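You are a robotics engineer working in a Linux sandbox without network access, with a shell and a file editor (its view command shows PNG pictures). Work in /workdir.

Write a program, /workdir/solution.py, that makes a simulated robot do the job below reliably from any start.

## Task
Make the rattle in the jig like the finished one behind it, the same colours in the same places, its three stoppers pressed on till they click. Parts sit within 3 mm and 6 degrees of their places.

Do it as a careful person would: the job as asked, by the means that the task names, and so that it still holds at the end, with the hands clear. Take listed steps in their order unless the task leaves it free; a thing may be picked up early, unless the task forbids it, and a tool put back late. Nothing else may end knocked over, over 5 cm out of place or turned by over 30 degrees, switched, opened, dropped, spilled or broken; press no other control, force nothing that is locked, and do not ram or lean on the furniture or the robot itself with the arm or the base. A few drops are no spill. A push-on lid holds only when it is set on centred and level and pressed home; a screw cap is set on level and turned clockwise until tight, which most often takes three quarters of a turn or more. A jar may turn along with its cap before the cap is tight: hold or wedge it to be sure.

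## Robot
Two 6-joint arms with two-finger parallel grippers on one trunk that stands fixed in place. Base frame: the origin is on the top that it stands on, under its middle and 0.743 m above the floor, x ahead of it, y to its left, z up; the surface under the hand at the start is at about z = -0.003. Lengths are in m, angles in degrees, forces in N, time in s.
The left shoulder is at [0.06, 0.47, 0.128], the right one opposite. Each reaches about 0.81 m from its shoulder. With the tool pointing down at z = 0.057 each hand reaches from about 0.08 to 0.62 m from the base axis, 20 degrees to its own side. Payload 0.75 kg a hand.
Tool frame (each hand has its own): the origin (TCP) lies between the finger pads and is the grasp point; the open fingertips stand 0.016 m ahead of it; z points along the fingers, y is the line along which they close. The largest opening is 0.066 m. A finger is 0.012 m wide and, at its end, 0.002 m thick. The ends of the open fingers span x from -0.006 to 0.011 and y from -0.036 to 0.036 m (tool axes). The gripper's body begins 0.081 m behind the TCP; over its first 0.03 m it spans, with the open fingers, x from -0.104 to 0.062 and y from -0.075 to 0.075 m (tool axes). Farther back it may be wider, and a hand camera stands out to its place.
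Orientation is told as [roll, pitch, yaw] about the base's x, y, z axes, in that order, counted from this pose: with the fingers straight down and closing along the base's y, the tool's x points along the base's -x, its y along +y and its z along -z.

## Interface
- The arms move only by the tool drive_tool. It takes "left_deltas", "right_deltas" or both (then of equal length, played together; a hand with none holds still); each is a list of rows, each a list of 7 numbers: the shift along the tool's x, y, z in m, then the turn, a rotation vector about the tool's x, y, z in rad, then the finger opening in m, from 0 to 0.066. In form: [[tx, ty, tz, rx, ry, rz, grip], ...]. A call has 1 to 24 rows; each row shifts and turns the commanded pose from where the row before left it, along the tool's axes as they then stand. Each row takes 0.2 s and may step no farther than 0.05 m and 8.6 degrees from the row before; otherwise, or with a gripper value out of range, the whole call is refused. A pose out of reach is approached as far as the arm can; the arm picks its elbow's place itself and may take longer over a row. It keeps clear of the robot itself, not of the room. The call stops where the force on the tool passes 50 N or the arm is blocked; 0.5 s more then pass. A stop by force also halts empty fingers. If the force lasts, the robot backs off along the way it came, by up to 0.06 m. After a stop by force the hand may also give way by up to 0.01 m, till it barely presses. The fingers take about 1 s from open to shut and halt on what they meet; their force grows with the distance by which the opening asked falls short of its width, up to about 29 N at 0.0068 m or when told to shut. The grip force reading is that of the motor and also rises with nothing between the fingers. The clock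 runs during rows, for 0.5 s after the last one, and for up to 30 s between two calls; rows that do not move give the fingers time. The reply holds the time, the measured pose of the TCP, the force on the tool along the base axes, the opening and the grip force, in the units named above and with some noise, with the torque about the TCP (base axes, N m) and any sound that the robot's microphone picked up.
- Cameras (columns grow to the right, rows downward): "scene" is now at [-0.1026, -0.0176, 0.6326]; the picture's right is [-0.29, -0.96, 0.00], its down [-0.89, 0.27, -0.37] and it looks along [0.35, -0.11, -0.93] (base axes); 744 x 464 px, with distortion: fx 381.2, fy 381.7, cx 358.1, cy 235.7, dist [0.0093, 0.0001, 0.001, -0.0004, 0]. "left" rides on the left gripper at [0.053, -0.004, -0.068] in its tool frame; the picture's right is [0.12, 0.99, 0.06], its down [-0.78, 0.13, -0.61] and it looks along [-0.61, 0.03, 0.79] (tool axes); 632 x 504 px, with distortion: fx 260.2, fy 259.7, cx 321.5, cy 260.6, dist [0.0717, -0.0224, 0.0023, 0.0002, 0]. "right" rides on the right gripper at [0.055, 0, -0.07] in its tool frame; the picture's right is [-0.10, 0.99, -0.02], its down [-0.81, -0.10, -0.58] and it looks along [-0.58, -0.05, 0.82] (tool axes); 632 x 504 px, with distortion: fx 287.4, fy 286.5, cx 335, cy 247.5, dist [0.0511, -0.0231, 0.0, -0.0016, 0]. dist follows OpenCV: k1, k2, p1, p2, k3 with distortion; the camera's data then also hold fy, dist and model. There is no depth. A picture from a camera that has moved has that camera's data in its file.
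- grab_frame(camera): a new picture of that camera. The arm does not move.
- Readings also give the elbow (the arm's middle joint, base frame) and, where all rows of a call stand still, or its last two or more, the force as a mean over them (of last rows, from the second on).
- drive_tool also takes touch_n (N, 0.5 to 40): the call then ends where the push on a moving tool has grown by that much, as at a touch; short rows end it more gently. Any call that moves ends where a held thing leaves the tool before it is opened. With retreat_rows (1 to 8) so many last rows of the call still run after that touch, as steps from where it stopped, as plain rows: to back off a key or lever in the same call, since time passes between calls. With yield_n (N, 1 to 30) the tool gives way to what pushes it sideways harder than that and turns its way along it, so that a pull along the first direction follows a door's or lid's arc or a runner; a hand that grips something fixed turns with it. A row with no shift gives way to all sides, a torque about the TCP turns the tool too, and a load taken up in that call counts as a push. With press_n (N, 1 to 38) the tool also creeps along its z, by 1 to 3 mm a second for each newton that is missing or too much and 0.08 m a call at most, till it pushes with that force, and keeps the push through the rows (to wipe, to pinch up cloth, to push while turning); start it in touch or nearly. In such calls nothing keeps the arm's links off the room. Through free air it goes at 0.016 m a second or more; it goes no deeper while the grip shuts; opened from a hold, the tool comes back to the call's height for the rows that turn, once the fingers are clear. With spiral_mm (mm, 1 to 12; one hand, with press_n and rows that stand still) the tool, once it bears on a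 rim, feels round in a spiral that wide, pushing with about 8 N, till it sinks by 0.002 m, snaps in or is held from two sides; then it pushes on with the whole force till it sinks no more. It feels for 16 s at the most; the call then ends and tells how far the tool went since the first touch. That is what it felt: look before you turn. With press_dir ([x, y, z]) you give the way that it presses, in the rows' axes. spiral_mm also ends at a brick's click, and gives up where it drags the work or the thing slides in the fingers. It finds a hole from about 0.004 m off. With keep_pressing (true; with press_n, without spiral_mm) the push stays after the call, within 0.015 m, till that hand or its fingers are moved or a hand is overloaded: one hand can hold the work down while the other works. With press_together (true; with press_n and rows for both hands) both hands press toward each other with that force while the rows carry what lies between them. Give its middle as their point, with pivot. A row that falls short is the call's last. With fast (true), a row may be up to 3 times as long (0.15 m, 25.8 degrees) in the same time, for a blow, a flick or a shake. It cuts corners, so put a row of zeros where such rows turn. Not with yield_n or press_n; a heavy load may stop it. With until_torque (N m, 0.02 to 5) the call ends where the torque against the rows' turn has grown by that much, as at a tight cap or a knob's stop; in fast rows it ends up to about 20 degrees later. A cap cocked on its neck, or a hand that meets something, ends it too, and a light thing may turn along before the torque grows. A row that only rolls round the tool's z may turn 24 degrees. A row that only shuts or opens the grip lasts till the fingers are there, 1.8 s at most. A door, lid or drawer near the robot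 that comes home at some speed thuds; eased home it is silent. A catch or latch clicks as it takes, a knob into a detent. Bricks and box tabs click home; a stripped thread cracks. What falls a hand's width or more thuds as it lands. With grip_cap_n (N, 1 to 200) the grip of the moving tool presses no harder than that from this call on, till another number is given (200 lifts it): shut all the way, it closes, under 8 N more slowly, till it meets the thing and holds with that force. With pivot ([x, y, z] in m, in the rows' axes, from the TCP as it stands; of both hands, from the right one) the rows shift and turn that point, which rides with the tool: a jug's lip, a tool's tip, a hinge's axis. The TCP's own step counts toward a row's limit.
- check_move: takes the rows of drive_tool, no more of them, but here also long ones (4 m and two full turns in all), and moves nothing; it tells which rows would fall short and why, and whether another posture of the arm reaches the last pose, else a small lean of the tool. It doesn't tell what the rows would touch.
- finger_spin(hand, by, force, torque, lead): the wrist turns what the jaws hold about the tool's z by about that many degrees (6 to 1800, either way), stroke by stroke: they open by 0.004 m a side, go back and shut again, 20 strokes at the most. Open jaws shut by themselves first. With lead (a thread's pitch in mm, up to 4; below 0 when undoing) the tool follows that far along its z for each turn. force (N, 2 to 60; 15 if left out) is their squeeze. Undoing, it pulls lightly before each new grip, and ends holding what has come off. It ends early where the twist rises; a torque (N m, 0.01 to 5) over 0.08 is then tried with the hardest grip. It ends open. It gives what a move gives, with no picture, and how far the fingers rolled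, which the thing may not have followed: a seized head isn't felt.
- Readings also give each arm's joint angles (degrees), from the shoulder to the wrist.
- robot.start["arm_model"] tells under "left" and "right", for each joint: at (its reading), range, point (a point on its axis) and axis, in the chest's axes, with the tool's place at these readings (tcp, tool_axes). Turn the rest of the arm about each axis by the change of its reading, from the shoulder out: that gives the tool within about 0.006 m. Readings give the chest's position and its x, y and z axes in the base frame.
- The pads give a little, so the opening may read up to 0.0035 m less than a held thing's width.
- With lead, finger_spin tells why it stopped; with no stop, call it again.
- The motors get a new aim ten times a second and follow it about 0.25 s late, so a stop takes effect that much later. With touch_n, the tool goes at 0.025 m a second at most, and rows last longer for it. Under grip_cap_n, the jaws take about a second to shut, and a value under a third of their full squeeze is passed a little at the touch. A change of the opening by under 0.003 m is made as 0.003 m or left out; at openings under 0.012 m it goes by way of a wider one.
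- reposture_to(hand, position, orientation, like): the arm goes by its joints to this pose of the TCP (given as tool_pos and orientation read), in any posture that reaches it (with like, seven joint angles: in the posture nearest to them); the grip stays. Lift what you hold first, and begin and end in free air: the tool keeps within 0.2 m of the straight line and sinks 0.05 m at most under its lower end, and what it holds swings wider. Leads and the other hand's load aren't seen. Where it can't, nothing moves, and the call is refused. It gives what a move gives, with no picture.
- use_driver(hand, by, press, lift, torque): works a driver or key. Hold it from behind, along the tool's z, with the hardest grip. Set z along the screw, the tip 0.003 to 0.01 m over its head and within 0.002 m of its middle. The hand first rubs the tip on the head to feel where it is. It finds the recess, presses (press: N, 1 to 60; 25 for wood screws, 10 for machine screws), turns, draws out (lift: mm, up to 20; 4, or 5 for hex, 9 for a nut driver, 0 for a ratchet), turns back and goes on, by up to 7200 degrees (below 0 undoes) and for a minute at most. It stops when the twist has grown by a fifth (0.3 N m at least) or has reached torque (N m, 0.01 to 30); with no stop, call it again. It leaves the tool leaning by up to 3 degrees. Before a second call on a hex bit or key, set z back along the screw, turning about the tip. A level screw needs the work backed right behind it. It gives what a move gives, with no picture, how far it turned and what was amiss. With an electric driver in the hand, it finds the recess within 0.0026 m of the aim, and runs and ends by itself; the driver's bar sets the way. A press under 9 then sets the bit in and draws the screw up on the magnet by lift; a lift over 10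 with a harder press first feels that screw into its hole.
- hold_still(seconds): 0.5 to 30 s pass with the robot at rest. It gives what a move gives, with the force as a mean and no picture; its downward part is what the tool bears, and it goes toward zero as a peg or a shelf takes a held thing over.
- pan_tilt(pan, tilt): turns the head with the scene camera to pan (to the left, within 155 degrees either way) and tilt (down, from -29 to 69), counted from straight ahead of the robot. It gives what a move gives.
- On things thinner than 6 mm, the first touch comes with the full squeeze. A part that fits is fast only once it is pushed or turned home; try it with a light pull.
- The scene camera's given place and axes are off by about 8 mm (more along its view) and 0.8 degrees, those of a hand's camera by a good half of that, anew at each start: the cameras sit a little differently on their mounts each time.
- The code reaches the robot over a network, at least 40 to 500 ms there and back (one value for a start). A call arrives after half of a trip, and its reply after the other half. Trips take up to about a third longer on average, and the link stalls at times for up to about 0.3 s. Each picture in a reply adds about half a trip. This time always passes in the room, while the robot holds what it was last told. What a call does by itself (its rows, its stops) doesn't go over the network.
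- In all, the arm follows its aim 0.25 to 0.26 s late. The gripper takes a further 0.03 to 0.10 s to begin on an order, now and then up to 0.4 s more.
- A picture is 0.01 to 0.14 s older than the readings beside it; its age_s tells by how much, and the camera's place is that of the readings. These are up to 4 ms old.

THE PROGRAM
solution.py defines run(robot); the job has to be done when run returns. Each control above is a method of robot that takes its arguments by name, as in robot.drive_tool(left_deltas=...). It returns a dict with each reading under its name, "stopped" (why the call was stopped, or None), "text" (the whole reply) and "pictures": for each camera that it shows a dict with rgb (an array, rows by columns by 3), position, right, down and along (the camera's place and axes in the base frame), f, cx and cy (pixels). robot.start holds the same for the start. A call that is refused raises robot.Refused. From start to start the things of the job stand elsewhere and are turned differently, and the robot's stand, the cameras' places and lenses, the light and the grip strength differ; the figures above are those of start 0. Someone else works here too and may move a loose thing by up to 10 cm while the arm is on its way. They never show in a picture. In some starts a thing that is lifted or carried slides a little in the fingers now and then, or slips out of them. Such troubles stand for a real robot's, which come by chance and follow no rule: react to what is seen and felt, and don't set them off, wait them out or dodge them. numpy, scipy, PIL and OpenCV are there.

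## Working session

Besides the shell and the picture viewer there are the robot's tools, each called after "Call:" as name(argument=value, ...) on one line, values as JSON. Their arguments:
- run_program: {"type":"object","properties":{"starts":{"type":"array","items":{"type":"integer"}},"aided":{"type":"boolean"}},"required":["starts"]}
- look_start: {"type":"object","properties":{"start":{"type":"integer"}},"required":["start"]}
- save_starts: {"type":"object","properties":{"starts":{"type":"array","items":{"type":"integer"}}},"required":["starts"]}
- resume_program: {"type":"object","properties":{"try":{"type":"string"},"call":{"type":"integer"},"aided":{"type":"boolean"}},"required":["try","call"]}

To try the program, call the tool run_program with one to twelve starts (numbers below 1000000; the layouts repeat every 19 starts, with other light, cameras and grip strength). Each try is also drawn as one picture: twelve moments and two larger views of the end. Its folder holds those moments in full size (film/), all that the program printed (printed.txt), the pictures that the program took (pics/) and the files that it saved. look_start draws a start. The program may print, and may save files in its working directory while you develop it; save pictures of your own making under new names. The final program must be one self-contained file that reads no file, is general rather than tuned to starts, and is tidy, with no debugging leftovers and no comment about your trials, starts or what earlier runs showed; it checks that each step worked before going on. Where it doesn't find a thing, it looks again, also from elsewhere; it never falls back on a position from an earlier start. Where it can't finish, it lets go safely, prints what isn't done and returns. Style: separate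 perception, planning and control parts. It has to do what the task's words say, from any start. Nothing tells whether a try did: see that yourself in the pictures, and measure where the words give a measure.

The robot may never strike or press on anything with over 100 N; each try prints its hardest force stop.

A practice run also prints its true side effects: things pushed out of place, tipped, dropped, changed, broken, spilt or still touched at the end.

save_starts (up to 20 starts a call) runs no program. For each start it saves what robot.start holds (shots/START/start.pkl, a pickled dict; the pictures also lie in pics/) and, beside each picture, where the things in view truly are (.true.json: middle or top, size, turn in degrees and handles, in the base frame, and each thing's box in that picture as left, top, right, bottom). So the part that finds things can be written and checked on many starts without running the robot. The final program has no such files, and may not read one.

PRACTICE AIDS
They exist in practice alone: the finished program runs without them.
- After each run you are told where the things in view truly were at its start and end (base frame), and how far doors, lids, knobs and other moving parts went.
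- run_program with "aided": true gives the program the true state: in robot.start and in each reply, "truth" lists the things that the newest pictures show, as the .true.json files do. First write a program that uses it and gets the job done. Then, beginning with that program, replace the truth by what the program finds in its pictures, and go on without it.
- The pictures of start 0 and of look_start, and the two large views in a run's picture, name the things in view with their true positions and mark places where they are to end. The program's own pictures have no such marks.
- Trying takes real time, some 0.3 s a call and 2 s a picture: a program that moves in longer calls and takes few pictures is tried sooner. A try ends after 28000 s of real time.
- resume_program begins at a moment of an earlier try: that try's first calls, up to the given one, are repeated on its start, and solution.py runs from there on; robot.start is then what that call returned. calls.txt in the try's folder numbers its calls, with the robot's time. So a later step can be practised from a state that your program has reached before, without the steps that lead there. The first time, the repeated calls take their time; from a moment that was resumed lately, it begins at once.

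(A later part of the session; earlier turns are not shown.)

```bash
cd /workdir && cat src/50_control* src/40_planning*
```

```text
# ======================================================================================
# Control
# ======================================================================================


class Mishap(Exception):
    """A step did not work out; it may be tried again."""


class NoWay(Mishap):
    """The arm cannot get to a place."""


def read_pose(reply, side):
    rotation = Rotation.from_euler("xyz", reply[f"{side}_orientation"], degrees=True).as_matrix()
    return frame(rotation @ FINGERS_DOWN, reply[f"{side}_tool_pos"])


class Arm:
    """Moves one hand to true poses, allowing for the joints' offsets and their friction."""

    PLAY = np.radians([0.12, 0.27, 0.32, 0.1, 0.14, 0.1])  # how far a moving joint trails its command
    PLAY_BY_REACH = np.radians([0, 1.55, 0, 0, 0, 0])
    STIFFNESS = np.array([100, 290, 250, 80, 50, 10])  # N m per radian
    HARDEST_PUSH = 43.0

    def __init__(self, robot, side, calibration):
        self.robot, self.side, self.calibration = robot, side, calibration
        self.kinematics = calibration.kinematics[side]
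        self.reply = robot.start
        self.command = read_pose(self.reply, side)
        self.width = min(self.opening, MAX_OPENING)
        self.lag = np.zeros(6)
        self.closed = self.clicked = False

    @property
    def opening(self):
        return self.reply[f"{self.side}_opening"]

    @property
    def gripping(self):
        return self.opening > self.width + 2 * MM

    @property
    def push(self):
        return self.reply[f"{self.side}_ft_force"][2]

    @property
    def joints(self):
        return self.kinematics.inverse(read_pose(self.reply, self.side))

    @property
    def pose(self):
        return self.kinematics.forward(self.joints + self.calibration.offsets(self.side))

    def drive(self, commands, **options):
        """Send commanded poses as rows, cut into steps that the robot accepts."""
        poses = [self.command]
        for command in commands:
            step = invert(poses[-1]) @ command
            count = int(max(length(step[:3, 3]) / 0.048, length(turn_vector(step[:3, :3])) / (8.4 * DEG))) + 1
            poses += [blend(poses[-1], command, (k + 1) / count) for k in range(count)]
        steps = [invert(before) @ after for before, after in zip(poses, poses[1:])]
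        rows = [np.r_[step[:3, 3], turn_vector(step[:3, :3]), self.width].tolist() for step in steps]
        self.command = poses[-1]
        for first in range(0, len(rows), 24):
            self.reply = self.robot.drive_tool(**{f"{self.side}_deltas": rows[first:first + 24]}, **options)
            self.clicked |= any(sound in str(self.reply.get("heard")) for sound in ("snap", "click"))
            trouble = self.reply["stopped"] or next((key for key in self.reply if "out of reach" in key), None)
            if trouble:
                self.command, self.lag = read_pose(self.reply, self.side), np.zeros(6)
                raise (Mishap if self.reply["stopped"] else NoWay)(trouble)

    def follow(self, path):
        """Pass through true poses; each joint's command leads it by its play."""
        joints = self.joints
        bias = np.clip(wrap(self.kinematics.inverse(self.command) - joints - self.lag), -4 * DEG, 4 * DEG)
        commands = []
        for pose in path:
            target = self.kinematics.inverse(pose) - self.calibration.offsets(self.side)
            play = self.PLAY + self.PLAY_BY_REACH * length((pose[:3, 3] - self.kinematics.shoulder)[:2])
            self.lag = np.clip(self.lag + 8 * (target - joints), -play, play)
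            commands.append(self.kinematics.forward(target + bias + self.lag))
            joints = target
        self.drive(commands)

    def glide(self, goal, step=8 * MM):
        """Go straight to a pose in steps of the given length."""
        start = self.pose
        count = int(length((goal - start)[:3, 3]) / step) + 1
        self.follow([blend(start, goal, (k + 1) / count) for k in range(count)])

    def settle(self, goal, sideways=0.8 * MM, upward=1.0 * MM):
        """Correct the pose till the fingertips are where the goal has them; the wrist does the last bit."""
        for _ in range(8):
            pose = self.pose
            miss = apply(goal, PAD) - apply(pose, PAD)
            if miss[2] < 0 and self.push > 15:
                break
            if abs(miss[2]) > upward or length(miss[:2]) > max(3 * MM, sideways):
                self.follow([goal])
            elif length(miss[:2]) > sideways:
                wrist = apply(pose, -self.kinematics.links[2] * UP)
                lever = apply(pose, PAD) - wrist
                self.follow([frame(turn_between(lever, lever + miss * [1, 1, 0]), wrist) @ shifted(pose, -wrist)])
            else:
                break

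    def set_width(self, width, squeeze=200):
        """Move the fingers and wait till they are there or have met something."""
        self.closed = width < self.opening
        self.width = float(np.clip(width, 0, MAX_OPENING))
        for _ in range(6):
            before = self.opening
            self.drive([self.command] * 3, grip_cap_n=squeeze)
            if min(abs(self.opening - before), abs(self.opening - self.width)) < 1 * MM:
                break

    def rise(self, height=0.03):
        self.glide(shifted(self.pose, UP * height))

    def press(self):
        """Push straight down, ever harder, till there is a click or the push is as hard as it may be.

        Each joint is wound up by the torque that the push asks of it, so that the fingertips do not drag.
        """
        start, joints = self.kinematics.inverse(self.command), self.kinematics.inverse(self.pose)
        levers = np.array([(apply(self.pose, TIP) - apply(self.kinematics.forward(joints + step), TIP))[2] / 1e-5
                           for step in 1e-5 * np.eye(6)])
        for force in np.arange(4, 64, 4):
            if self.clicked or self.push > self.HARDEST_PUSH:
                break
            self.drive([self.kinematics.forward(start + force * levers / self.STIFFNESS)])
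        self.drive([blend(self.command, self.kinematics.forward(start), share) for share in (0.25, 0.5, 0.75, 1.0)])

    def look(self):
        """A new view of the hand's camera, with the fingers hidden."""
        view = View(self.side, self.robot.grab_frame(camera=self.side)["pictures"][self.side])
        view.opening = self.opening
        self.calibration.place(view)
        return view.without(finger_bodies(view))
# ======================================================================================
# Planning
# ======================================================================================

TIP = (TIP_FRONT + TIP_BACK) / 2
PAD = TIP - 4.5 * MM * UP  # where the middle of a held part lies in the tool's frame
FINGER_POINTS = np.array([[x, y, 16 - up] for up in (0, 3, 6, 9, 13, 18, 24, 32, 42)
                          for x in np.linspace(-3 - 0.16 * up, 8 + 0.27 * up, 4) for y in (0, 2 + 0.27 * up)]) * MM
PALM_POINTS = np.vstack([[[x, y, -81] for x in np.linspace(-104, 62, 7) for y in np.linspace(-75, 75, 7)],
                         corners(np.array([[35, -30, -130], [80, 30, -66]])),
                         circle(60, -150, 8), circle(60, -220, 8)]) * MM
HEAD_POSES = ((0.0, 60.0), (-30.0, 66.0), (30.0, 66.0), (0.0, 50.0))  # pan and tilt in degrees
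SWERVES = np.radians(sorted(np.arange(-180, 180, 7.5), key=abs))
PITCHES = np.radians([0, -8, 8, -15, 15, -22, 22, -28, 28, -34, 34])


def hand_pose(point, yaw, pitch=0.0, own=PAD):
    """The tool facing along yaw, its fingers swung forward by pitch, with its own point at a point."""
    rotation = turn(z=yaw) @ turn(y=-pitch) @ FINGERS_DOWN
    return frame(rotation, point - rotation @ own)


def facing(pose):
    return heading(pose[:, 1]) - 90 * DEG


def level_distances(points, obstacles):
    """The distance of each point from each obstacle as seen from above; negative inside."""
    x, y, yaw, half_x, half_y, rounding, _ = obstacles.T
    offset = (points[:, :1] - x + 1j * (points[:, 1:2] - y)) * np.exp(-1j * yaw)
    along, across = abs(offset.real) - half_x, abs(offset.imag) - half_y
    return np.hypot(np.maximum(along, 0), np.maximum(across, 0)) + np.minimum(np.maximum(along, across), 0) - rounding


@dataclass
class Grasp:
    pose: np.ndarray
    opening: float
    cost: float
    pinch: bool  # the fingertips cannot get under the rim of a bottle top


class Planner:
    """Chooses poses and paths that the arms can reach and that keep clear of the things."""

    def __init__(self, bench):
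        self.bench, self.calibration = bench, bench.calibration

    def shoulder(self, side):
        return self.calibration.kinematics[side].shoulder

    def bearing(self, side, point):
        return heading(point - self.shoulder(side))

    def outward(self, side, point, angle):
        """The rotation that swings the fingers away from the shoulder."""
        return turn(*angle * np.cross(turn(z=self.bearing(side, point))[:, 0], UP))

    def reaches(self, side, pose, rise=0.0):
        kinematics = self.calibration.kinematics[side]
        wrist = apply(pose, -kinematics.links[2] * UP)
        return (length((wrist - kinematics.shoulder)[:2]) > 0.13
                and abs(wrap(facing(pose) - self.bearing(side, wrist))) < 155 * DEG
                and all(kinematics.slack(kinematics.inverse(shifted(pose, UP * up)) - self.calibration.offsets(side)) > 0
                        for up in {0.0, rise}))

    def gaps(self, pose, opening, obstacles):
        """The room around each point of the hand, less a margin that grows away from the fingertips."""
        finger = np.vstack([FINGER_POINTS, KNUCKLE]) + [0, opening / 2, 0]
        own = np.vstack([finger, finger * [1, -1, 1], PALM_POINTS])
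        points = apply(pose, own)
        room = np.maximum(level_distances(points, obstacles), points[:, 2:] - obstacles[:, 6]).min(1)
        return np.minimum(room, points[:, 2] - self.calibration.table) - 0.08 * (TIP_Z - own[:, 2])

    def free(self, side, pose):
        return self.reaches(side, pose, 0.02) and self.gaps(pose, MAX_OPENING, self.bench.obstacles()).min() > 15 * MM

    def swing(self, side, start, goal, tuck):
        """A path around the shoulder, drawn in by tuck half way."""
        shoulder = self.shoulder(side) * [1, 1, 0]
        ends, leans = [], []
        for pose in (start, goal):
            bearing = self.bearing(side, pose[:3, 3])
            ends.append([length((pose[:3, 3] - shoulder)[:2]), pose[2, 3], bearing, bearing + wrap(facing(pose) - bearing)])
            leans.append(frame(turn(z=-facing(pose)) @ pose[:3, :3]))
        steps = abs(np.subtract(*ends)) / [0.035, 0.035, 4 * DEG, 7.5 * DEG]
        path = []
        for share in np.linspace(0, 1, int(steps.max() + tuck / 0.03) + 3):
            radius, height, bearing, yaw = np.average(ends, 0, [1 - share, share])
            point = shoulder + turn(z=bearing) @ [radius - tuck * np.sin(np.pi * share), 0, height]
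            path.append(frame(turn(z=yaw) @ blend(*leans, share)[:3, :3], point))
        return path

    def hop(self, side, start, goal, opening):
        """The lowest clear path that rises, swings across and comes down on the goal, or None."""
        obstacles = self.bench.obstacles()

        def clear(pose):
            return self.reaches(side, pose) and all(
                self.gaps(shifted(pose, -20 * MM * UP), width, obstacles).min() > 0
                and self.gaps(pose, width, obstacles)[:len(FINGER_POINTS)].min() > 20 * MM for width in (0.0, opening))

        for height, tuck in itertools.product(self.calibration.table + np.arange(0.06, 0.27, 0.015), (0, 0.06, 0.14)):
            first, last = (shifted(pose, UP * max(height - pose[2, 3], 0)) for pose in (start, goal))
            path = self.swing(side, first, last, tuck)
            if all(clear(pose) for pose in path[:0:-1]):
                return path + [goal]
        return None

    def drawn_in(self, side, bearing, radius=0.2):
        return hand_pose(self.shoulder(side) + turn(z=bearing) @ [radius, 0, 0.1], bearing)

    def route(self, side, start, goal, opening):
        """A clear path, if need be by way of poses near the shoulder, or None."""
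        hubs = [self.drawn_in(side, self.bearing(side, pose[:3, 3])) for pose in (start, goal)]
        for stops in ([], hubs[:1], hubs[1:], hubs):
            legs = [self.hop(side, *ends, opening) for ends in zip([start, *stops], [*stops, goal])]
            if all(legs):
                return sum(legs, [])
        return None

    def parkings(self, side):
        inward = -np.sign(self.shoulder(side)[1])
        poses = (self.drawn_in(side, inward * bearing) for bearing in np.radians([0, 15, -15, 30, -30, 45, 60, 75, 90]))
        return (pose for pose in poses if self.free(side, pose))

    def viewpoints(self, side, point, yaw, height, behind, aside):
        """Poses with the camera so high over a point, and so far behind and beside it, facing about along yaw."""
        camera = self.calibration.brackets[side][:3, 3]
        choices = itertools.product(np.arange(-180, 180, 15) * DEG, np.arange(-16, 50, 8) * DEG, (0, 0.03, 0.07))
        for swerve, lean, rise in sorted(choices, key=lambda c: abs(c[0]) + 3 * abs(c[1]) + 20 * c[2]):
            leaning = self.outward(side, point, lean) @ turn(z=yaw + swerve)
            sight, rotation = leaning @ [behind, aside, -height - rise], leaning @ FINGERS_DOWN
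            pose = frame(rotation, point + sight * (height + rise) / min(sight[2], -0.01) - rotation @ camera)
            if self.free(side, pose):
                yield pose

    def threading_side(self):
        middle = apply(self.calibration.jig(), [PIN_X[1], 0, 0])
        return min(SIDES, key=lambda side: length(middle - self.shoulder(side)))

    def on_rest(self, point):
        return (abs(apply(invert(self.bench.rest), point) - 3 * MM * UP) < [0.02, 0.012, 0.008]).all()

    def side_for(self, point, now=None):
        """The arm that takes a part at a point: the threading one if it reaches it."""
        side = self.threading_side()
        reach = {name: length((point - self.shoulder(name))[:2]) - 0.02 * (name == now) for name in SIDES}
        near = reach[side] < (0.58 if now in (None, side) else 0.55)
        return side if near or self.on_rest(point) else min(reach, key=reach.get)

    def grip_point(self, part):
        """A part's middle; on the handle the fingers must close about the handle's middle."""
        if not self.on_rest(part.centre):
            return part.centre
        return apply(self.bench.rest, apply(invert(self.bench.rest), part.centre) * [1, 0, 1])

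    def grasps(self, side, part, yaw_now):
        """The ways for one hand to take a part across its axis, its top toward the palm, the best first."""
        point, obstacles, grasps = self.grip_point(part), self.bench.obstacles(part), []
        bearing = self.bearing(side, point)
        skirt_down = part.shape is CAP and part.axis[2] > 0
        depths = [(6.5 * MM, False), (part.half, True)] if skirt_down else [(min(4.5 * MM, 0.56 * part.half), False)]
        ahead = heading(part.axis) if abs(part.axis[2]) < 0.98 else heading(self.bench.rest[:, 0])
        for yaw, pitch, (depth, pinch) in itertools.product(ahead + SWERVES, PITCHES, depths):
            pose = hand_pose(point, yaw, pitch, TIP - depth * UP)
            _, across, along = part.axis @ pose[:3, :3]
            if abs(across) > 0.1 or not self.reaches(side, pose, 0.06):
                continue
            tilt = np.arccos(np.clip(abs(along) if part.shape is BEAD else -along, -1, 1))
            tested = shifted(pose, UP * (0 if depth > 6 * MM else 3 * MM))
            shut = self.gaps(tested, 2 * part.radius, obstacles)
            for slack in (14 * MM, 8 * MM):
                gaps = np.minimum(shut, self.gaps(tested, 2 * part.radius + slack, obstacles))
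                cost = (np.exp(-gaps / (2.5 * MM)).sum() / 3 - 60 * slack + 8 * tilt + 100 * pinch
                        + 0.1 * abs(wrap(yaw - bearing)) + 0.3 * abs(wrap(yaw - yaw_now)))
                opening = 2 * (part.radius + length(point - part.centre)) + slack
                grasps += [Grasp(pose, opening, cost, pinch)] * int(gaps.min() > 0)
        return sorted(grasps, key=lambda grasp: grasp.cost)

    def carries(self, side, held, point, yaw, lean):
        """Tool poses that hold a part with its foot at a point, facing about along yaw.

        The part is as upright as the hand's room and reach allow, and leans by no more than is given.
        """
        righting = turn_vector(turn_between(FINGERS_DOWN @ held.axis, UP))
        obstacles = self.bench.obstacles()
        for angle, swerve in sorted(itertools.product(np.linspace(0, lean, int(lean / (6 * DEG)) + 3), SWERVES),
                                    key=lambda choice: 15 * choice[0] + abs(choice[1])):
            eased = turn(*unit(righting) * max(length(righting) - angle, 0))
            for rotation in (turn(z=yaw + swerve) @ eased,
                             self.outward(side, point, min(angle, 30 * DEG)) @ turn(z=yaw + swerve) @ turn(*righting)):
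                pose = frame(rotation @ FINGERS_DOWN, point) @ frame(origin=-held.centre)
                pose = shifted(pose, UP * max(point[2] - apply(pose, held.points)[:, 2].min(),
                                              self.calibration.table - apply(pose, BLADE)[:, 2].min()))
                if self.reaches(side, pose, 0.025) and all(
                        self.gaps(shifted(pose, UP * 2 * MM), 2 * held.radius + slack, obstacles).min() > 0
                        for slack in (0, 12 * MM)):
                    yield pose
                    break

    def sweep(self, shape):
        """Places to look at all over the table, those near where such parts are kept first."""
        points = plane_grid(0.52, 0.26, 0.13, 14 * MM).reshape(-1, 3)
        return apply(self.bench.ground, points[np.argsort(length(points - [-0.3 if shape is CAP else 0.3, 0, 0]))])

    def free_spots(self, sides):
        """Bare places on the table within easy reach of these arms, the best first."""
        points = (plane_grid(0.3, 0.6, 0.02) + [0.25, 0, self.calibration.table]).reshape(-1, 3)
        obstacles = self.bench.obstacles()
        room = level_distances(points, obstacles)
        reach = np.max([length((points - self.shoulder(side))[:, :2]) for side in sides], 0)
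        away = length(points - self.bench.ground[:3, 3])
        merit = np.minimum(room - np.clip(obstacles[:, 6], 0, 0.08), 0.07).min(1) - 0.1 * abs(reach - 0.38) - 0.1 * away
        return [points[k] for k in np.argsort(-merit) if room[k].min() > 0.03 and 0.22 < reach[k] < 0.55 and away[k] < 0.35]
```

```bash
cd /workdir && cat src/10* src/20* src/34* src/36*
```

```text
"""Assemble the rattle in the jig like the finished one behind it.

The head camera finds the jig and the loose parts. Each hand camera is calibrated against its
own fingers and against the jig, and reads the colours off the finished rattle. The parts are
then threaded layer by layer under the hand camera, and the stoppers are pressed till they click.
A bottle top that one arm cannot both fetch and thread changes hands on the rattle's handle.

Lengths are in metres and angles in radians. Poses are 4 x 4 matrices.
"""
import functools
import itertools
from dataclasses import dataclass, field, replace

import cv2
import numpy as np
from scipy.linalg import block_diag
from scipy.ndimage import shift as shift_image, uniform_filter1d
from scipy.spatial.transform import Rotation

# ======================================================================================
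# Geometry
# ======================================================================================

MM = 1e-3
DEG = np.pi / 180
UP = np.array([0.0, 0.0, 1.0])
SIDES = ("left", "right")
FINGERS_DOWN = np.diag([-1.0, 1.0, -1.0])
invert = np.linalg.inv


def length(vectors):
    return np.linalg.norm(vectors, axis=-1)


def unit(vectors):
    return vectors / (length(vectors)[..., None] + 1e-12)


def wrap(angle):
    return (angle + np.pi) % (2 * np.pi) - np.pi


def heading(vector):
    return np.arctan2(vector[1], vector[0])


def turn(x=0.0, y=0.0, z=0.0):
    """The rotation matrix of a rotation vector."""
    return cv2.Rodrigues(np.array([x, y, z], float))[0]


def turn_vector(rotation):
    return Rotation.from_matrix(rotation).as_rotvec()


def turn_between(a, b):
    """The shortest rotation that takes direction a to direction b."""
    axis = np.cross(a, b)
    return turn(*unit(axis) * np.arctan2(length(axis), a @ b))


def frame(rotation=np.eye(3), origin=(0.0, 0.0, 0.0)):
    pose = np.eye(4)
    pose[:3, :3], pose[:3, 3] = rotation, origin
    return pose


def twist(values):
    """A pose from three angles and three lengths."""
    return frame(turn(*values[:3]), values[3:6])


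def shifted(pose, shift):
    return frame(pose[:3, :3], pose[:3, 3] + shift)


def blend(first, second, share):
    rotation = turn(*share * turn_vector(second[:3, :3] @ first[:3, :3].T)) @ first[:3, :3]
    return frame(rotation, first[:3, 3] + share * (second[:3, 3] - first[:3, 3]))


def apply(pose, points):
    return np.asarray(points) @ pose[:3, :3].T + pose[:3, 3]


def circle(radius, height=0.0, count=36):
    angles = np.arange(count) * 2 * np.pi / count
    return np.stack([radius * np.cos(angles), radius * np.sin(angles), np.full(count, height)], 1)


def corners(box):
    """The eight corners of a box given by its lowest and highest corner."""
    return np.array(list(itertools.product(*np.transpose(box))))


def plane_grid(half_x, half_y, step, height=0.0):
    """Points of a level grid around the origin: x runs along the columns, y along the rows."""
    x, y = (np.arange(-round(half / step), round(half / step) + 1) * step for half in (half_x, half_y))
    return np.stack(np.broadcast_arrays(x[None], y[:, None], height), -1)


class Kinematics:
    """One arm as waist, shoulder, elbow and a three-joint wrist; all angles zero is straight up."""

    def __init__(self, model, chest):
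        points = np.array(model["point"]) + chest
        self.shoulder = points[1]
        self.links = length(np.diff([points[1], points[3], points[5], np.add(model["tcp"], chest)], axis=0))
        self.limits = np.radians(model["range"])[[0, 1, 3, 4, 5, 6]]
        tool = frame(np.transpose(model["tool_axes"]), np.add(model["tcp"], chest))
        self.limits[1:3] += (self.inverse(tool)[1:3] - np.radians(model["at"])[[1, 3]])[:, None]

    def skeleton(self, joints):
        """Shoulder, elbow and wrist, and the tool's pose."""
        upper = turn(z=joints[0]) @ turn(y=joints[1])
        fore = upper @ turn(y=joints[2])
        hand = fore @ turn(z=joints[3]) @ turn(y=joints[4]) @ turn(z=joints[5])
        elbow = self.shoulder + self.links[0] * upper[:, 2]
        wrist = elbow + self.links[1] * fore[:, 2]
        return np.array([self.shoulder, elbow, wrist]), frame(hand, wrist + self.links[2] * hand[:, 2])

    def forward(self, joints):
        return self.skeleton(joints)[1]

    def inverse(self, pose):
        """Joint angles with the elbow up; beyond reach the arm comes out straight."""
        upper, fore, hand = self.links
        wrist = pose[:3, 3] - hand * pose[:3, 2] - self.shoulder
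        elbow = np.arccos(np.clip((wrist @ wrist - upper ** 2 - fore ** 2) / (2 * upper * fore), -1, 1))
        shoulder = (np.arctan2(length(wrist[:2]), wrist[2])
                    - np.arctan2(fore * np.sin(elbow), upper + fore * np.cos(elbow)))
        rest = (turn(z=heading(wrist)) @ turn(y=shoulder + elbow)).T @ pose[:3, :3]
        return np.array([heading(wrist), shoulder, elbow, heading(rest[:, 2]),
                         np.arccos(np.clip(rest[2, 2], -1, 1)), np.arctan2(rest[2, 1], -rest[2, 0])])

    def slack(self, joints):
        """The least angle by which the joints stay off their limits and off awkward postures."""
        low = np.maximum(self.limits[:, 0], np.radians([-170, -90, 15, -110, 8, -180]))
        high = np.minimum(self.limits[:, 1], np.radians([170, 180, 160, 110, 180, 180]))
        return min((joints - low).min(), (high - joints).min())
# ======================================================================================
# The shapes of things
# ======================================================================================

# The jig's frame: x from the handle to the far pin, y toward the finished rattle, z from the
# table. The jig, the boards and the parts share one scale factor, which is measured.
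PIN_X = np.array([-21.0, 44.0, 109.0]) * MM
PIN_RADIUS = 2.0 * MM
PIN_TOP = 63.2 * MM
PADDLE_TOP = 22.0 * MM
PLATE = np.array([[-158, -44.6, 0], [158, 44.6, 10.1]]) * MM
RAILS = np.array([[[-35.4, -35.7, 10.1], [123.5, -22.7, 18.9]], [[-35.4, 22.7, 10.1], [123.5, 35.7, 18.9]],
                  [[135, -21.8, 10.1], [147.4, 21.8, 18.9]], [[-148.2, -21.8, 10.1], [-135, 21.8, 18.9]]]) * MM
STICK = np.array([[[-44.5, -22.7, 10.1], [135, 22.7, 22]], [[-135, -13, 10.1], [-44.5, 13, 22]]]) * MM
PINS = np.array([[[x - PIN_RADIUS, -PIN_RADIUS, PADDLE_TOP], [x + PIN_RADIUS, PIN_RADIUS, PIN_TOP]]
                 for x in PIN_X])
REST = np.array([-66 * MM, 0, PADDLE_TOP])  # a bottle top that lies here overhangs the handle on both sides
SCREWS = np.array([[x, y, 11.0] for x in (-145.6, 145.6) for y in (-35.0, 35.0)]) * MM
SCREW_RADIUS = 3.7 * MM
BOARD = np.array([[-90, -60, 0], [90, 60, 12]]) * MM
BOARD_PEGS = np.array([[x, y, 12] for x in (-60, 0, 60) for y in (-30, 30)]) * MM


class Shape:
    """A convex body around its origin; ring is the radius of a white ring on its top."""

    def __init__(self, name, points, ring=None):
        self.name, self.points, self.ring = name, points, ring
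        self.radius, self.half = points[:, 0].max(), points[:, 2].max()


def lathed(*rings):
    return np.vstack([circle(radius * MM, height * MM) for radius, height in rings])


CAP = Shape("bottle top", lathed((15.4, -3.25), (13.3, 3.25)), ring=9.85 * MM)
BEAD = Shape("bead", lathed((7.1, -8), (8.6, -4), (8.6, 4), (7.1, 8)))
STOPPER = Shape("stopper", lathed((7.9, -8), (8, 4.6), (5, 8)))
SHAPES = {"red": CAP, "yellow": CAP, "green": CAP, "white": BEAD, "black": BEAD, "blue": BEAD,
          "orange": STOPPER, "sunlit orange": STOPPER, "shaded white": BEAD, "wood": Shape("board", corners(BOARD))}
LOOKS = list(SHAPES)[:8]  # how loose parts may look; the last word is the colour
PIN = lathed((2.0, 22.0), (2.0, 60.7), (0.8, 63.2))
LAYERS = (CAP, BEAD, CAP, STOPPER)
SEATS = np.array([25.25, 36.5, 42.1, 62.8]) * MM  # the heights of the layers' middles

# The finished rattle leans back on its stand; the stand's frame lies on the table under it.
STAND = np.array([[[-172, -46, 0], [172, 66, 92]], [[-162, -28, 0], [162, 72, 156]]]) * MM
BEYOND_STAND = np.array([[-2000, 200, 0], [2000, 2000, 2000]]) * MM  # the hands keep out of it
ON_STAND = frame(turn(x=-20 * DEG), [0, 0, 109 * MM]) @ frame(origin=[0, 0, -40.5 * MM])


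@dataclass(eq=False)
class Thing:
    """A part or a board. Its pose holds the scale, and its z runs from foot to top."""

    colour: str
    pose: np.ndarray
    score: float = 0.0
    spread: np.ndarray = field(default_factory=lambda: np.zeros((3, 3)))  # the covariance of its place

    @property
    def shape(self):
        return SHAPES[self.colour]

    @property
    def centre(self):
        return self.pose[:3, 3]

    @property
    def axis(self):
        return unit(self.pose[:3, 2])

    @property
    def radius(self):
        return self.shape.radius * length(self.pose[:3, 0])

    @property
    def half(self):
        return self.shape.half * length(self.pose[:3, 0])

    @property
    def points(self):
        return apply(self.pose, self.shape.points)

    def seen_in(self, pose):
        """The same thing in another frame, in which the present one has this pose."""
        return Thing(self.colour, pose @ self.pose, self.score, pose[:3, :3] @ self.spread @ pose[:3, :3].T)


# A finger in the tool's frame, with y counted outward from its gripping face.
MAX_OPENING = 0.066
TIP_Z = 16.0 * MM
TIP_FRONT = np.array([7.8 * MM, 0.0, TIP_Z])
TIP_BACK = np.array([-2.3 * MM, 0.0, TIP_Z])
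TIP_OUTER = TIP_FRONT + [0.0, 1.4 * MM, 0.0]
BACK_EDGE = np.array([-0.159, 0.0, -1.0])
OUTER_EDGE = np.array([0.266, 0.260, -1.0])
BLADE = np.array([TIP_FRONT, TIP_BACK, TIP_OUTER, TIP_BACK + 0.085 * BACK_EDGE,
                  TIP_OUTER + 0.075 * OUTER_EDGE])
KNUCKLE = corners(np.array([[-10, 4, -62], [22, 36, -26]]) * MM)

# The robot's fixed parts, in the base frame: the arms' plates and housings, and the head's post.
ROBOT = np.array([[[-205, 360, 0], [170, 580, 12]], [[-190, 395, 0], [135, 545, 110]],
                  [[-205, -580, 0], [170, -360, 12]], [[-190, -545, 0], [135, -395, 110]],
                  [[-52, -52, 0], [52, 52, 50]], [[-110, -32, 0], [34, 32, 400]]]) * MM
# ======================================================================================
# Perception: the parts
# ======================================================================================


def likeness(colour, colours):
    """How much like a thing of this colour pixels look: about 1 more on it than beside it."""
    red, green = np.moveaxis(chroma(colours), -1, 0)
    blue = np.maximum(-2 * (red + green) - 0.4, 0)
    if colour == "white":
        return 0.7 * np.log(colours.min(-1) + 12) - 0.8 * np.maximum(red + green, 0)
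    if colour in ("black", "shaded white"):
        return -0.7 * np.log(colours.max(-1) + 12) - 0.7 * blue
    if colour == "sunlit orange":
        return 1.3 * (colours[..., 0] / 255) ** 4 + 0.8 * beyond_wood(likeness("orange", colours))
    bleached = np.clip((colours[..., :2].min(-1) - 195) / 80, 0, 0.4)
    level = {"red": 3 * (red - 0.7 * abs(green) - 0.04), "green": 4 * np.minimum(-red, green),
             "yellow": 2.5 * (green - 2 * abs(red)) + 0.2 + bleached, "blue": blue,
             "orange": 3.5 * np.minimum(red, 2 * green - red + 0.15) + 0.5, "wood": 4 * warmth(colours)}[colour]
    return np.maximum(level, 0)


def beyond_wood(level):
    """What is left of a likeness to orange when that of bare wood is taken off."""
    return np.maximum(level - 0.85, 0)


def likeness_picture(view, colour):
    if colour not in view.cache:
        view.cache[colour] = likeness(colour, cv2.GaussianBlur(view.rgb, (0, 0), 1.0))
    return view.cache[colour]


def find_spots(view, colour, plane, half):
    """The places on a level plane that stand out like a part of this colour, the best first."""
    step = 2 * MM
    points = apply(plane, plane_grid(*half, step))
    pixels = view.project(points)
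    level = view.sample(pixels, likeness_picture(view, colour))
    radius = SHAPES[colour].radius / step
    smooth = cv2.GaussianBlur(beyond_wood(level) if colour == "orange" else level, (0, 0), 0.8)
    within, around = (np.sort([shift_image(smooth, offset[:2], order=0, mode="nearest") for offset in circle(ring, count=12)], 0)
                      for ring in (0.5 * radius, radius + 3.5))
    scores = (within[:9].mean(0) - around[7:11].mean(0)) * view.shows(pixels)
    peaks = (scores > 0.08) & (scores == cv2.dilate(scores, np.ones((2 * round(1.3 * radius) + 1,) * 2)))
    return sorted(zip(scores[peaks], points[peaks]), key=lambda spot: -spot[0])


def loop_in_picture(view, pose, loop):
    """The pixels of a closed loop given in a thing's frame, and its outward normals."""
    pixels = view.project(apply(pose, loop))
    normals = unit((np.roll(pixels, 1, 0) - np.roll(pixels, -1, 0))[:, ::-1] * [-1, 1])
    return pixels, normals * np.sign(((pixels - pixels.mean(0)) * normals).sum())


def outline_of(view, shape, pose):
    return silhouette(shape.points, apply(invert(pose), view.pose[:3, 3]), 64 if shape.radius < 0.02 else 150)


def outline_contrast(view, thing, offsets=np.zeros((1, 1, 2))):
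    """How much more like a thing it looks just inside its outline than outside, for each shift of it."""
    pixels, normals = loop_in_picture(view, thing.pose, outline_of(view, thing.shape, thing.pose))
    level = likeness_picture(view, thing.colour)
    inside, outside = (view.sample(pixels + offsets + way * normals, level) for way in (-3, 3))
    shown = view.shows(pixels + offsets)
    return (np.clip(inside - outside, -0.5, 0.5) * shown).sum(1) / np.maximum(shown.sum(1), 0.6 * len(pixels))


def fit_thing(view, thing, turns, shifts, search):
    """Fit a thing to a view: the thing in its new pose, scored by the share of its outline that is met.

    turns and shifts tell by how much it may have moved, about and along the base's axes; search is
    how far away it is looked for. Blur and glare swell an outline, so that is fitted as well.
    """
    shape = thing.shape

    def posed(values):
        return frame(turn(*values[:3]) @ thing.pose[:3, :3], thing.centre + values[3:6])

    def edges(pixels, normals, reach):
        return find_edges(view, pixels, normals, reach, lambda colours: likeness(thing.colour, colours), 0.4)

    def measure(values, reach):
        loops = [(outline_of(view, shape, posed(values)), edges, 0.5 if shape.ring else 1.0, 1)]
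        if shape.ring and unit(apply(invert(posed(values)), view.pose[:3, 3]))[2] > 0.35:
            loops.append((circle(shape.ring, shape.half, 32), functools.partial(find_ridges, view), 2.0, 0))
        tried, matches = 0, []
        for points, finder, weight, swelling in loops:
            pixels, normals = loop_in_picture(view, posed(values), points)
            found, strength = finder(pixels + swelling * values[6] * normals, normals, reach)
            used = view.shows(pixels) & (strength > 0.07)
            tried += view.shows(pixels).sum()
            matches.append((points[used], found[used], weight * normals[used], np.full(used.sum(), weight * swelling)))
        points, found, normals, swelling = (np.concatenate(column) for column in zip(*matches))
        return tried, lambda v: ((view.project(apply(posed(v), points)) - found) * normals).sum(1) + swelling * v[6]

    if apply(invert(view.pose), thing.centre)[2] < 0.03:
        return Thing(thing.colour, thing.pose)
    span = search * view.focal[0] / length(thing.centre - view.pose[:3, 3])
    offsets = plane_grid(span, span, 2)[..., :2].reshape(-1, 1, 2)
    scores = outline_contrast(view, thing, offsets) * (1 - 0.15 * length(offsets[:, 0]) / (span + 2))
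    outline = outline_of(view, shape, thing.pose)
    expected = view.project(apply(thing.pose, outline))
    target, weights = expected + offsets[scores.argmax()], view.shows(expected)[:, None] / 3
    start = np.r_[np.zeros(6), 0.8 * (thing.colour == "white")]
    covariance = np.diag(np.r_[turns * np.ones(3), shifts * np.ones(3), 0.7] ** 2)
    covariance[3:6, 3:6] += thing.spread
    rough, _ = solve(lambda v: ((view.project(apply(posed(v), outline)) - target) * weights).ravel(),
                     start, start, covariance, 100.0)
    fit = fit_outline(measure, rough, start, covariance, (7, 5, 3, 3))
    return Thing(thing.colour, posed(fit.values), fit.matched / max(fit.tried, 30), fit.covariance[3:6, 3:6])


def refit(view, part, turns, shifts, search):
    """A known part fitted anew, where it is expected or a little way off, or None."""
    best = Thing(part.colour, part.pose)
    for look, span in itertools.product([look for look in SHAPES if look.endswith(part.colour)], (search, 0)):
        found = fit_thing(view, replace(part, colour=look), turns, shifts, span)
        if found.score > best.score and outline_contrast(view, found)[0] > 0.04:
            best = replace(found, colour=part.colour)
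        if best.score > 0.85:
            break
    return best if best.score > 0.5 else None


def recognised(view, part):
    """How surely a fitted outline is a part of its colour: up to 1, or 0 if too doubtful."""
    pixels = view.project(apply(part.pose, outline_of(view, part.shape, part.pose)))
    inside = np.vstack([pixels + share * (pixels.mean(0) - pixels) for share in (0.15, 0.35, 0.55)])
    sureness = (part.score + outline_contrast(view, part)[0]) / 1.5
    needed = 0.77 if abs(part.axis[2]) < 0.98 else 0.62 if part.shape is BEAD else 0.7
    if sureness < needed or view.shows(inside).mean() < 0.6:
        return 0
    colours = view.sample(inside[view.shows(inside)])
    hue, shaded_side = np.median(warmth(colours)), beyond_wood(np.percentile(likeness("orange", colours), 95))
    bluer_than_table = hue < np.percentile(warmth(view.rgb[::4, ::4]), 15) - 0.05
    return sureness * {"blue": bluer_than_table, "black": hue < 0.2 and not bluer_than_table, "white": abs(hue) < 0.14,
                       "orange": hue > 0.3, "sunlit orange": hue > 0.16 and shaded_side > 0.2}.get(part.colour, True)


def locate_part(view, colour, point, scale, fallen):
    """The part that stands or lies near a point, or None. Only one that may have fallen is tried upside down."""
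    def fitted(rotation, turns):
        return fit_thing(view, Thing(colour, frame(rotation * scale, point)), np.radians(turns), 10 * MM, 7 * MM)

    best = fitted(np.eye(3), 1.5)
    if best.score < 0.9 and colour != "sunlit orange":  # lying, that would pass for a piece of wood
        tilt, turns = (18, 6) if SHAPES[colour] is CAP else (90, [1.5, 1.5, 25])
        others = [(fitted(turn(z=angle * DEG) @ turn(y=tilt * DEG), turns), 0.08) for angle in range(0, 360, 40)]
        if fallen and SHAPES[colour] is not BEAD:
            others.append((fitted(turn(y=np.pi), 1.5), 0.16 if SHAPES[colour].ring else 0.08))
        other, handicap = max(others, key=lambda entry: entry[0].score - entry[1])
        best = other if other.score > max(best.score + handicap, 0.7) else best
    best.score = recognised(view, best) * (abs(best.centre - point)[2] < 25 * MM)
    return best if best.score else None
# ======================================================================================
# Perception: the map of the table
# ======================================================================================

SEEN_ONCE, SEEN_TWICE, JUST_HANDLED = 1, 2, 4  # added to the score of a part on the map


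def name_colour(shape, colours, stopper):
    """The name of a part's colour, by samples of it; a stopper in the same light tells how bright white would be."""
    if shape is CAP:
        hues, tints = {"red": 0 * DEG, "yellow": 78 * DEG, "green": 140 * DEG}, chroma(colours)
        return min(hues, key=lambda name: abs(wrap(heading(length(tints) @ tints) - hues[name])))
    colour, bright = np.percentile(colours, 40, 0), np.median(stopper, 0).max()
    if likeness("blue", colour) > 0.2 and colour.max() > 0.3 * bright:
        return "blue"
    return "white" if colour.min() > 0.45 * bright else "black"


class Bench:
    """What is known of the things on the table."""

    def __init__(self, calibration):
        self.calibration = calibration
        self.stand_from_jig = None
        self.boards = []
        self.parts = []  # the loose ones, and spots that may be some
        self.missing = None  # the colour of a part that is not where it should be

    @property
    def ground(self):
        """The jig's frame without its scale."""
        jig = self.calibration.jig()
        return frame(jig[:3, :3] / self.calibration.scale, jig[:3, 3])

    @property
    def stand(self):
        return self.ground @ self.stand_from_jig

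    @property
    def rest(self):
        """The frame of the place on the handle where a bottle top changes hands."""
        return self.calibration.jig() @ self.calibration.stick() @ frame(origin=REST)

    def find_stand(self, view):
        """Look behind the jig for the row of three stoppers on the finished rattle."""
        known = self.stand_from_jig is not None
        around = self.stand_from_jig if known else frame(origin=[0, 0.25, 0])
        shifts = plane_grid(*(0.03, 0.04) if known else (0.1, 0.07), 2 * MM)
        level = cv2.GaussianBlur(beyond_wood(likeness_picture(view, "orange")), (0, 0), 1.0 if view.name == "scene" else 5.0)

        def orange(pin, aside):
            point = apply(around @ ON_STAND @ seat(pin, 3), [aside, 0, 0])
            return view.sample(view.project(apply(self.ground, point + shifts)), level)

        scores = np.cbrt(np.prod([np.maximum(orange(pin, 0) - (orange(pin, 0.025) + orange(pin, -0.025)) / 2, 0)
                                  for pin in range(3)], 0))
        if scores.max() > 0.15:
            self.stand_from_jig = shifted(around, shifts.reshape(-1, 3)[scores.argmax()])
        return scores.max() > 0.15

    def read_pattern(self, view):
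        """The finished rattle's colours, pin by pin from the bottom up, or None."""
        pattern = []
        for pin in range(3):
            guess = Thing("orange", self.stand @ ON_STAND @ seat(pin, 3))
            stopper = fit_thing(view, guess, 0.5 * DEG, 4 * MM, 10 * MM)
            front = heading(apply(invert(stopper.pose), view.pose[:3, 3]))
            colours = []
            for shape, height in zip(LAYERS, SEATS - SEATS[3] - [0, 3 * MM, 0, 0]):
                points = [turn(z=front + angle) @ [0.95 * shape.radius, 0, height] for angle in np.linspace(-1.1, 1.1, 21)]
                pixels = view.project(apply(stopper.pose, points))
                if stopper.score < 0.5 or view.shows(pixels).mean() < 0.6:
                    return None
                colours.append(view.sample(pixels[view.shows(pixels)]))
            pattern.append((*(name_colour(LAYERS[k], colours[k], colours[3]) for k in range(3)), "orange"))
        return tuple(pattern)

    def open_table(self, view):
        """A copy of a view in which the stand, the robot's feet and the mounted parts are hidden."""
        feet = ROBOT[:5] + np.array([[1, 1, 0], [-1, -1, 0]]) * 9 * MM
        bodies = [apply(self.stand, corners(box)) for box in STAND] + [corners(box) for box in feet]
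        return view.without(bodies + stack_bodies(self.calibration.jig(), self.calibration.filled), 1)

    def find_boards(self, view):
        jig = self.calibration.jig()
        view, self.boards = self.open_table(view).without([apply(jig, corners(PLATE))], 0), []
        for _ in range(2):
            score, pose = match_from_above(view, BOARD[None], [1], jig, 0.55, np.arange(0, 180, 4) * DEG)
            if score > 0.65:
                self.boards.append(fit_thing(view, Thing("wood", pose), [1e-4, 1e-4, 3 * DEG], [0.01, 0.01, 1e-4], 4 * MM))
                view.hide(self.boards[-1].points, 0)
        return len(self.boards) == 2

    def spot_parts(self, view):
        """Take the likeliest spots of each colour in a head camera's view for the loose parts."""
        view = self.open_table(view)
        plane = frame(origin=[0.2, 0, self.calibration.table + 14 * MM])
        self.parts = [Thing(colour, frame(np.eye(3) * self.calibration.scale, point), min(score, 1.0))
                      for colour in LOOKS[:7] for score, point in find_spots(view, colour, plane, (0.45, 0.68))[:4]]

    def examine(self, views, point):
        """Bring the map up to date around a point by two views from near by; gives the parts seen in both."""
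        views = [self.open_table(view) for view in views]
        for number, board in enumerate(self.boards):
            if length(board.centre - point) < 0.16:
                found = fit_thing(views[0], board, [1e-4, 1e-4, 3 * DEG], [0.01, 0.01, 2 * MM], 20 * MM)
                self.boards[number] = found if found.score > 0.6 else board
        plane = frame(origin=[*point[:2], self.calibration.table + 14 * MM])
        seen = []
        for look, (first, second) in itertools.product(LOOKS, (views, views[::-1])):
            colour = look.split()[-1]
            for score, spot in find_spots(first, look, plane, (0.15, 0.15))[:4]:
                known = [part.score for part in seen if part.colour == colour and length((part.centre - spot)[:2]) < 12 * MM]
                if max(known, default=0) > SEEN_TWICE + 0.88 * (look == colour) or score < 0.12:
                    continue
                part = locate_part(first, look, spot, self.calibration.scale, colour == self.missing)
                if part is not None:
                    again = fit_thing(second, part, np.radians([1.5, 1.5, 10]), 0.7 * MM, 12 * MM)
                    sureness = recognised(second, again)
                    again.score, part.score = SEEN_TWICE + (part.score + sureness) / 2, SEEN_ONCE + part.score
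                    seen.append(replace(again if sureness else part, colour=colour))
        unseen = [part for part in self.parts if length(part.centre - point) > 0.1 or not any(
            view.shows(view.project(part.centre + circle(part.radius + 5 * MM))).all() for view in views)]
        self.parts = []
        for part in sorted(seen, key=lambda part: -part.score) + unseen:
            if all(length(part.centre - other.centre) > 13 * MM for other in self.parts):
                self.parts.append(part)
        return [part for part in self.parts if part in seen and part.score > SEEN_TWICE]

    def obstacles(self, spare=None):
        """All that stands on the table, but for one part, as rows of x, y, yaw, half sizes, rounding and top.

        A doubtful spot on the jig is taken for a piece of the jig.
        """
        def block(pose, box):
            middle, half = apply(pose, box.mean(0)), length(pose[:3, 0]) * (box[1] - box[0]) / 2
            return [*middle[:2], heading(pose[:, 0]), *half[:2], 0, middle[2] + half[2]]

        def post(point, radius, height):
            return [*point[:2], 0, 0, 0, radius, point[2] + height]

        jig = self.calibration.jig()
        rows = [block(np.eye(4), box) for box in ROBOT] + [block(jig, box) for box in JIG_BOXES]
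        rows += [post(arm.shoulder, 0.075, 0.17) for arm in self.calibration.kinematics.values()]
        rows += [block(self.stand, box) for box in (*STAND, BEYOND_STAND)]
        rows += [post(body.mean(0), np.ptp(body[:, 0]) / 2, np.ptp(body[:, 2]) / 2)
                 for body in stack_bodies(jig, self.calibration.filled)]
        for board in self.boards:
            rows += [block(board.pose, BOARD)] + [post(peg, 2 * MM, 6 * MM) for peg in apply(board.pose, BOARD_PEGS)]
        rows += [post(part.centre, part.radius, part.half) for part in self.parts if part is not spare
                 and (part.score > SEEN_TWICE or (abs(apply(invert(jig), part.centre)) > PLATE[1])[:2].any())]
        return np.array(rows)
```

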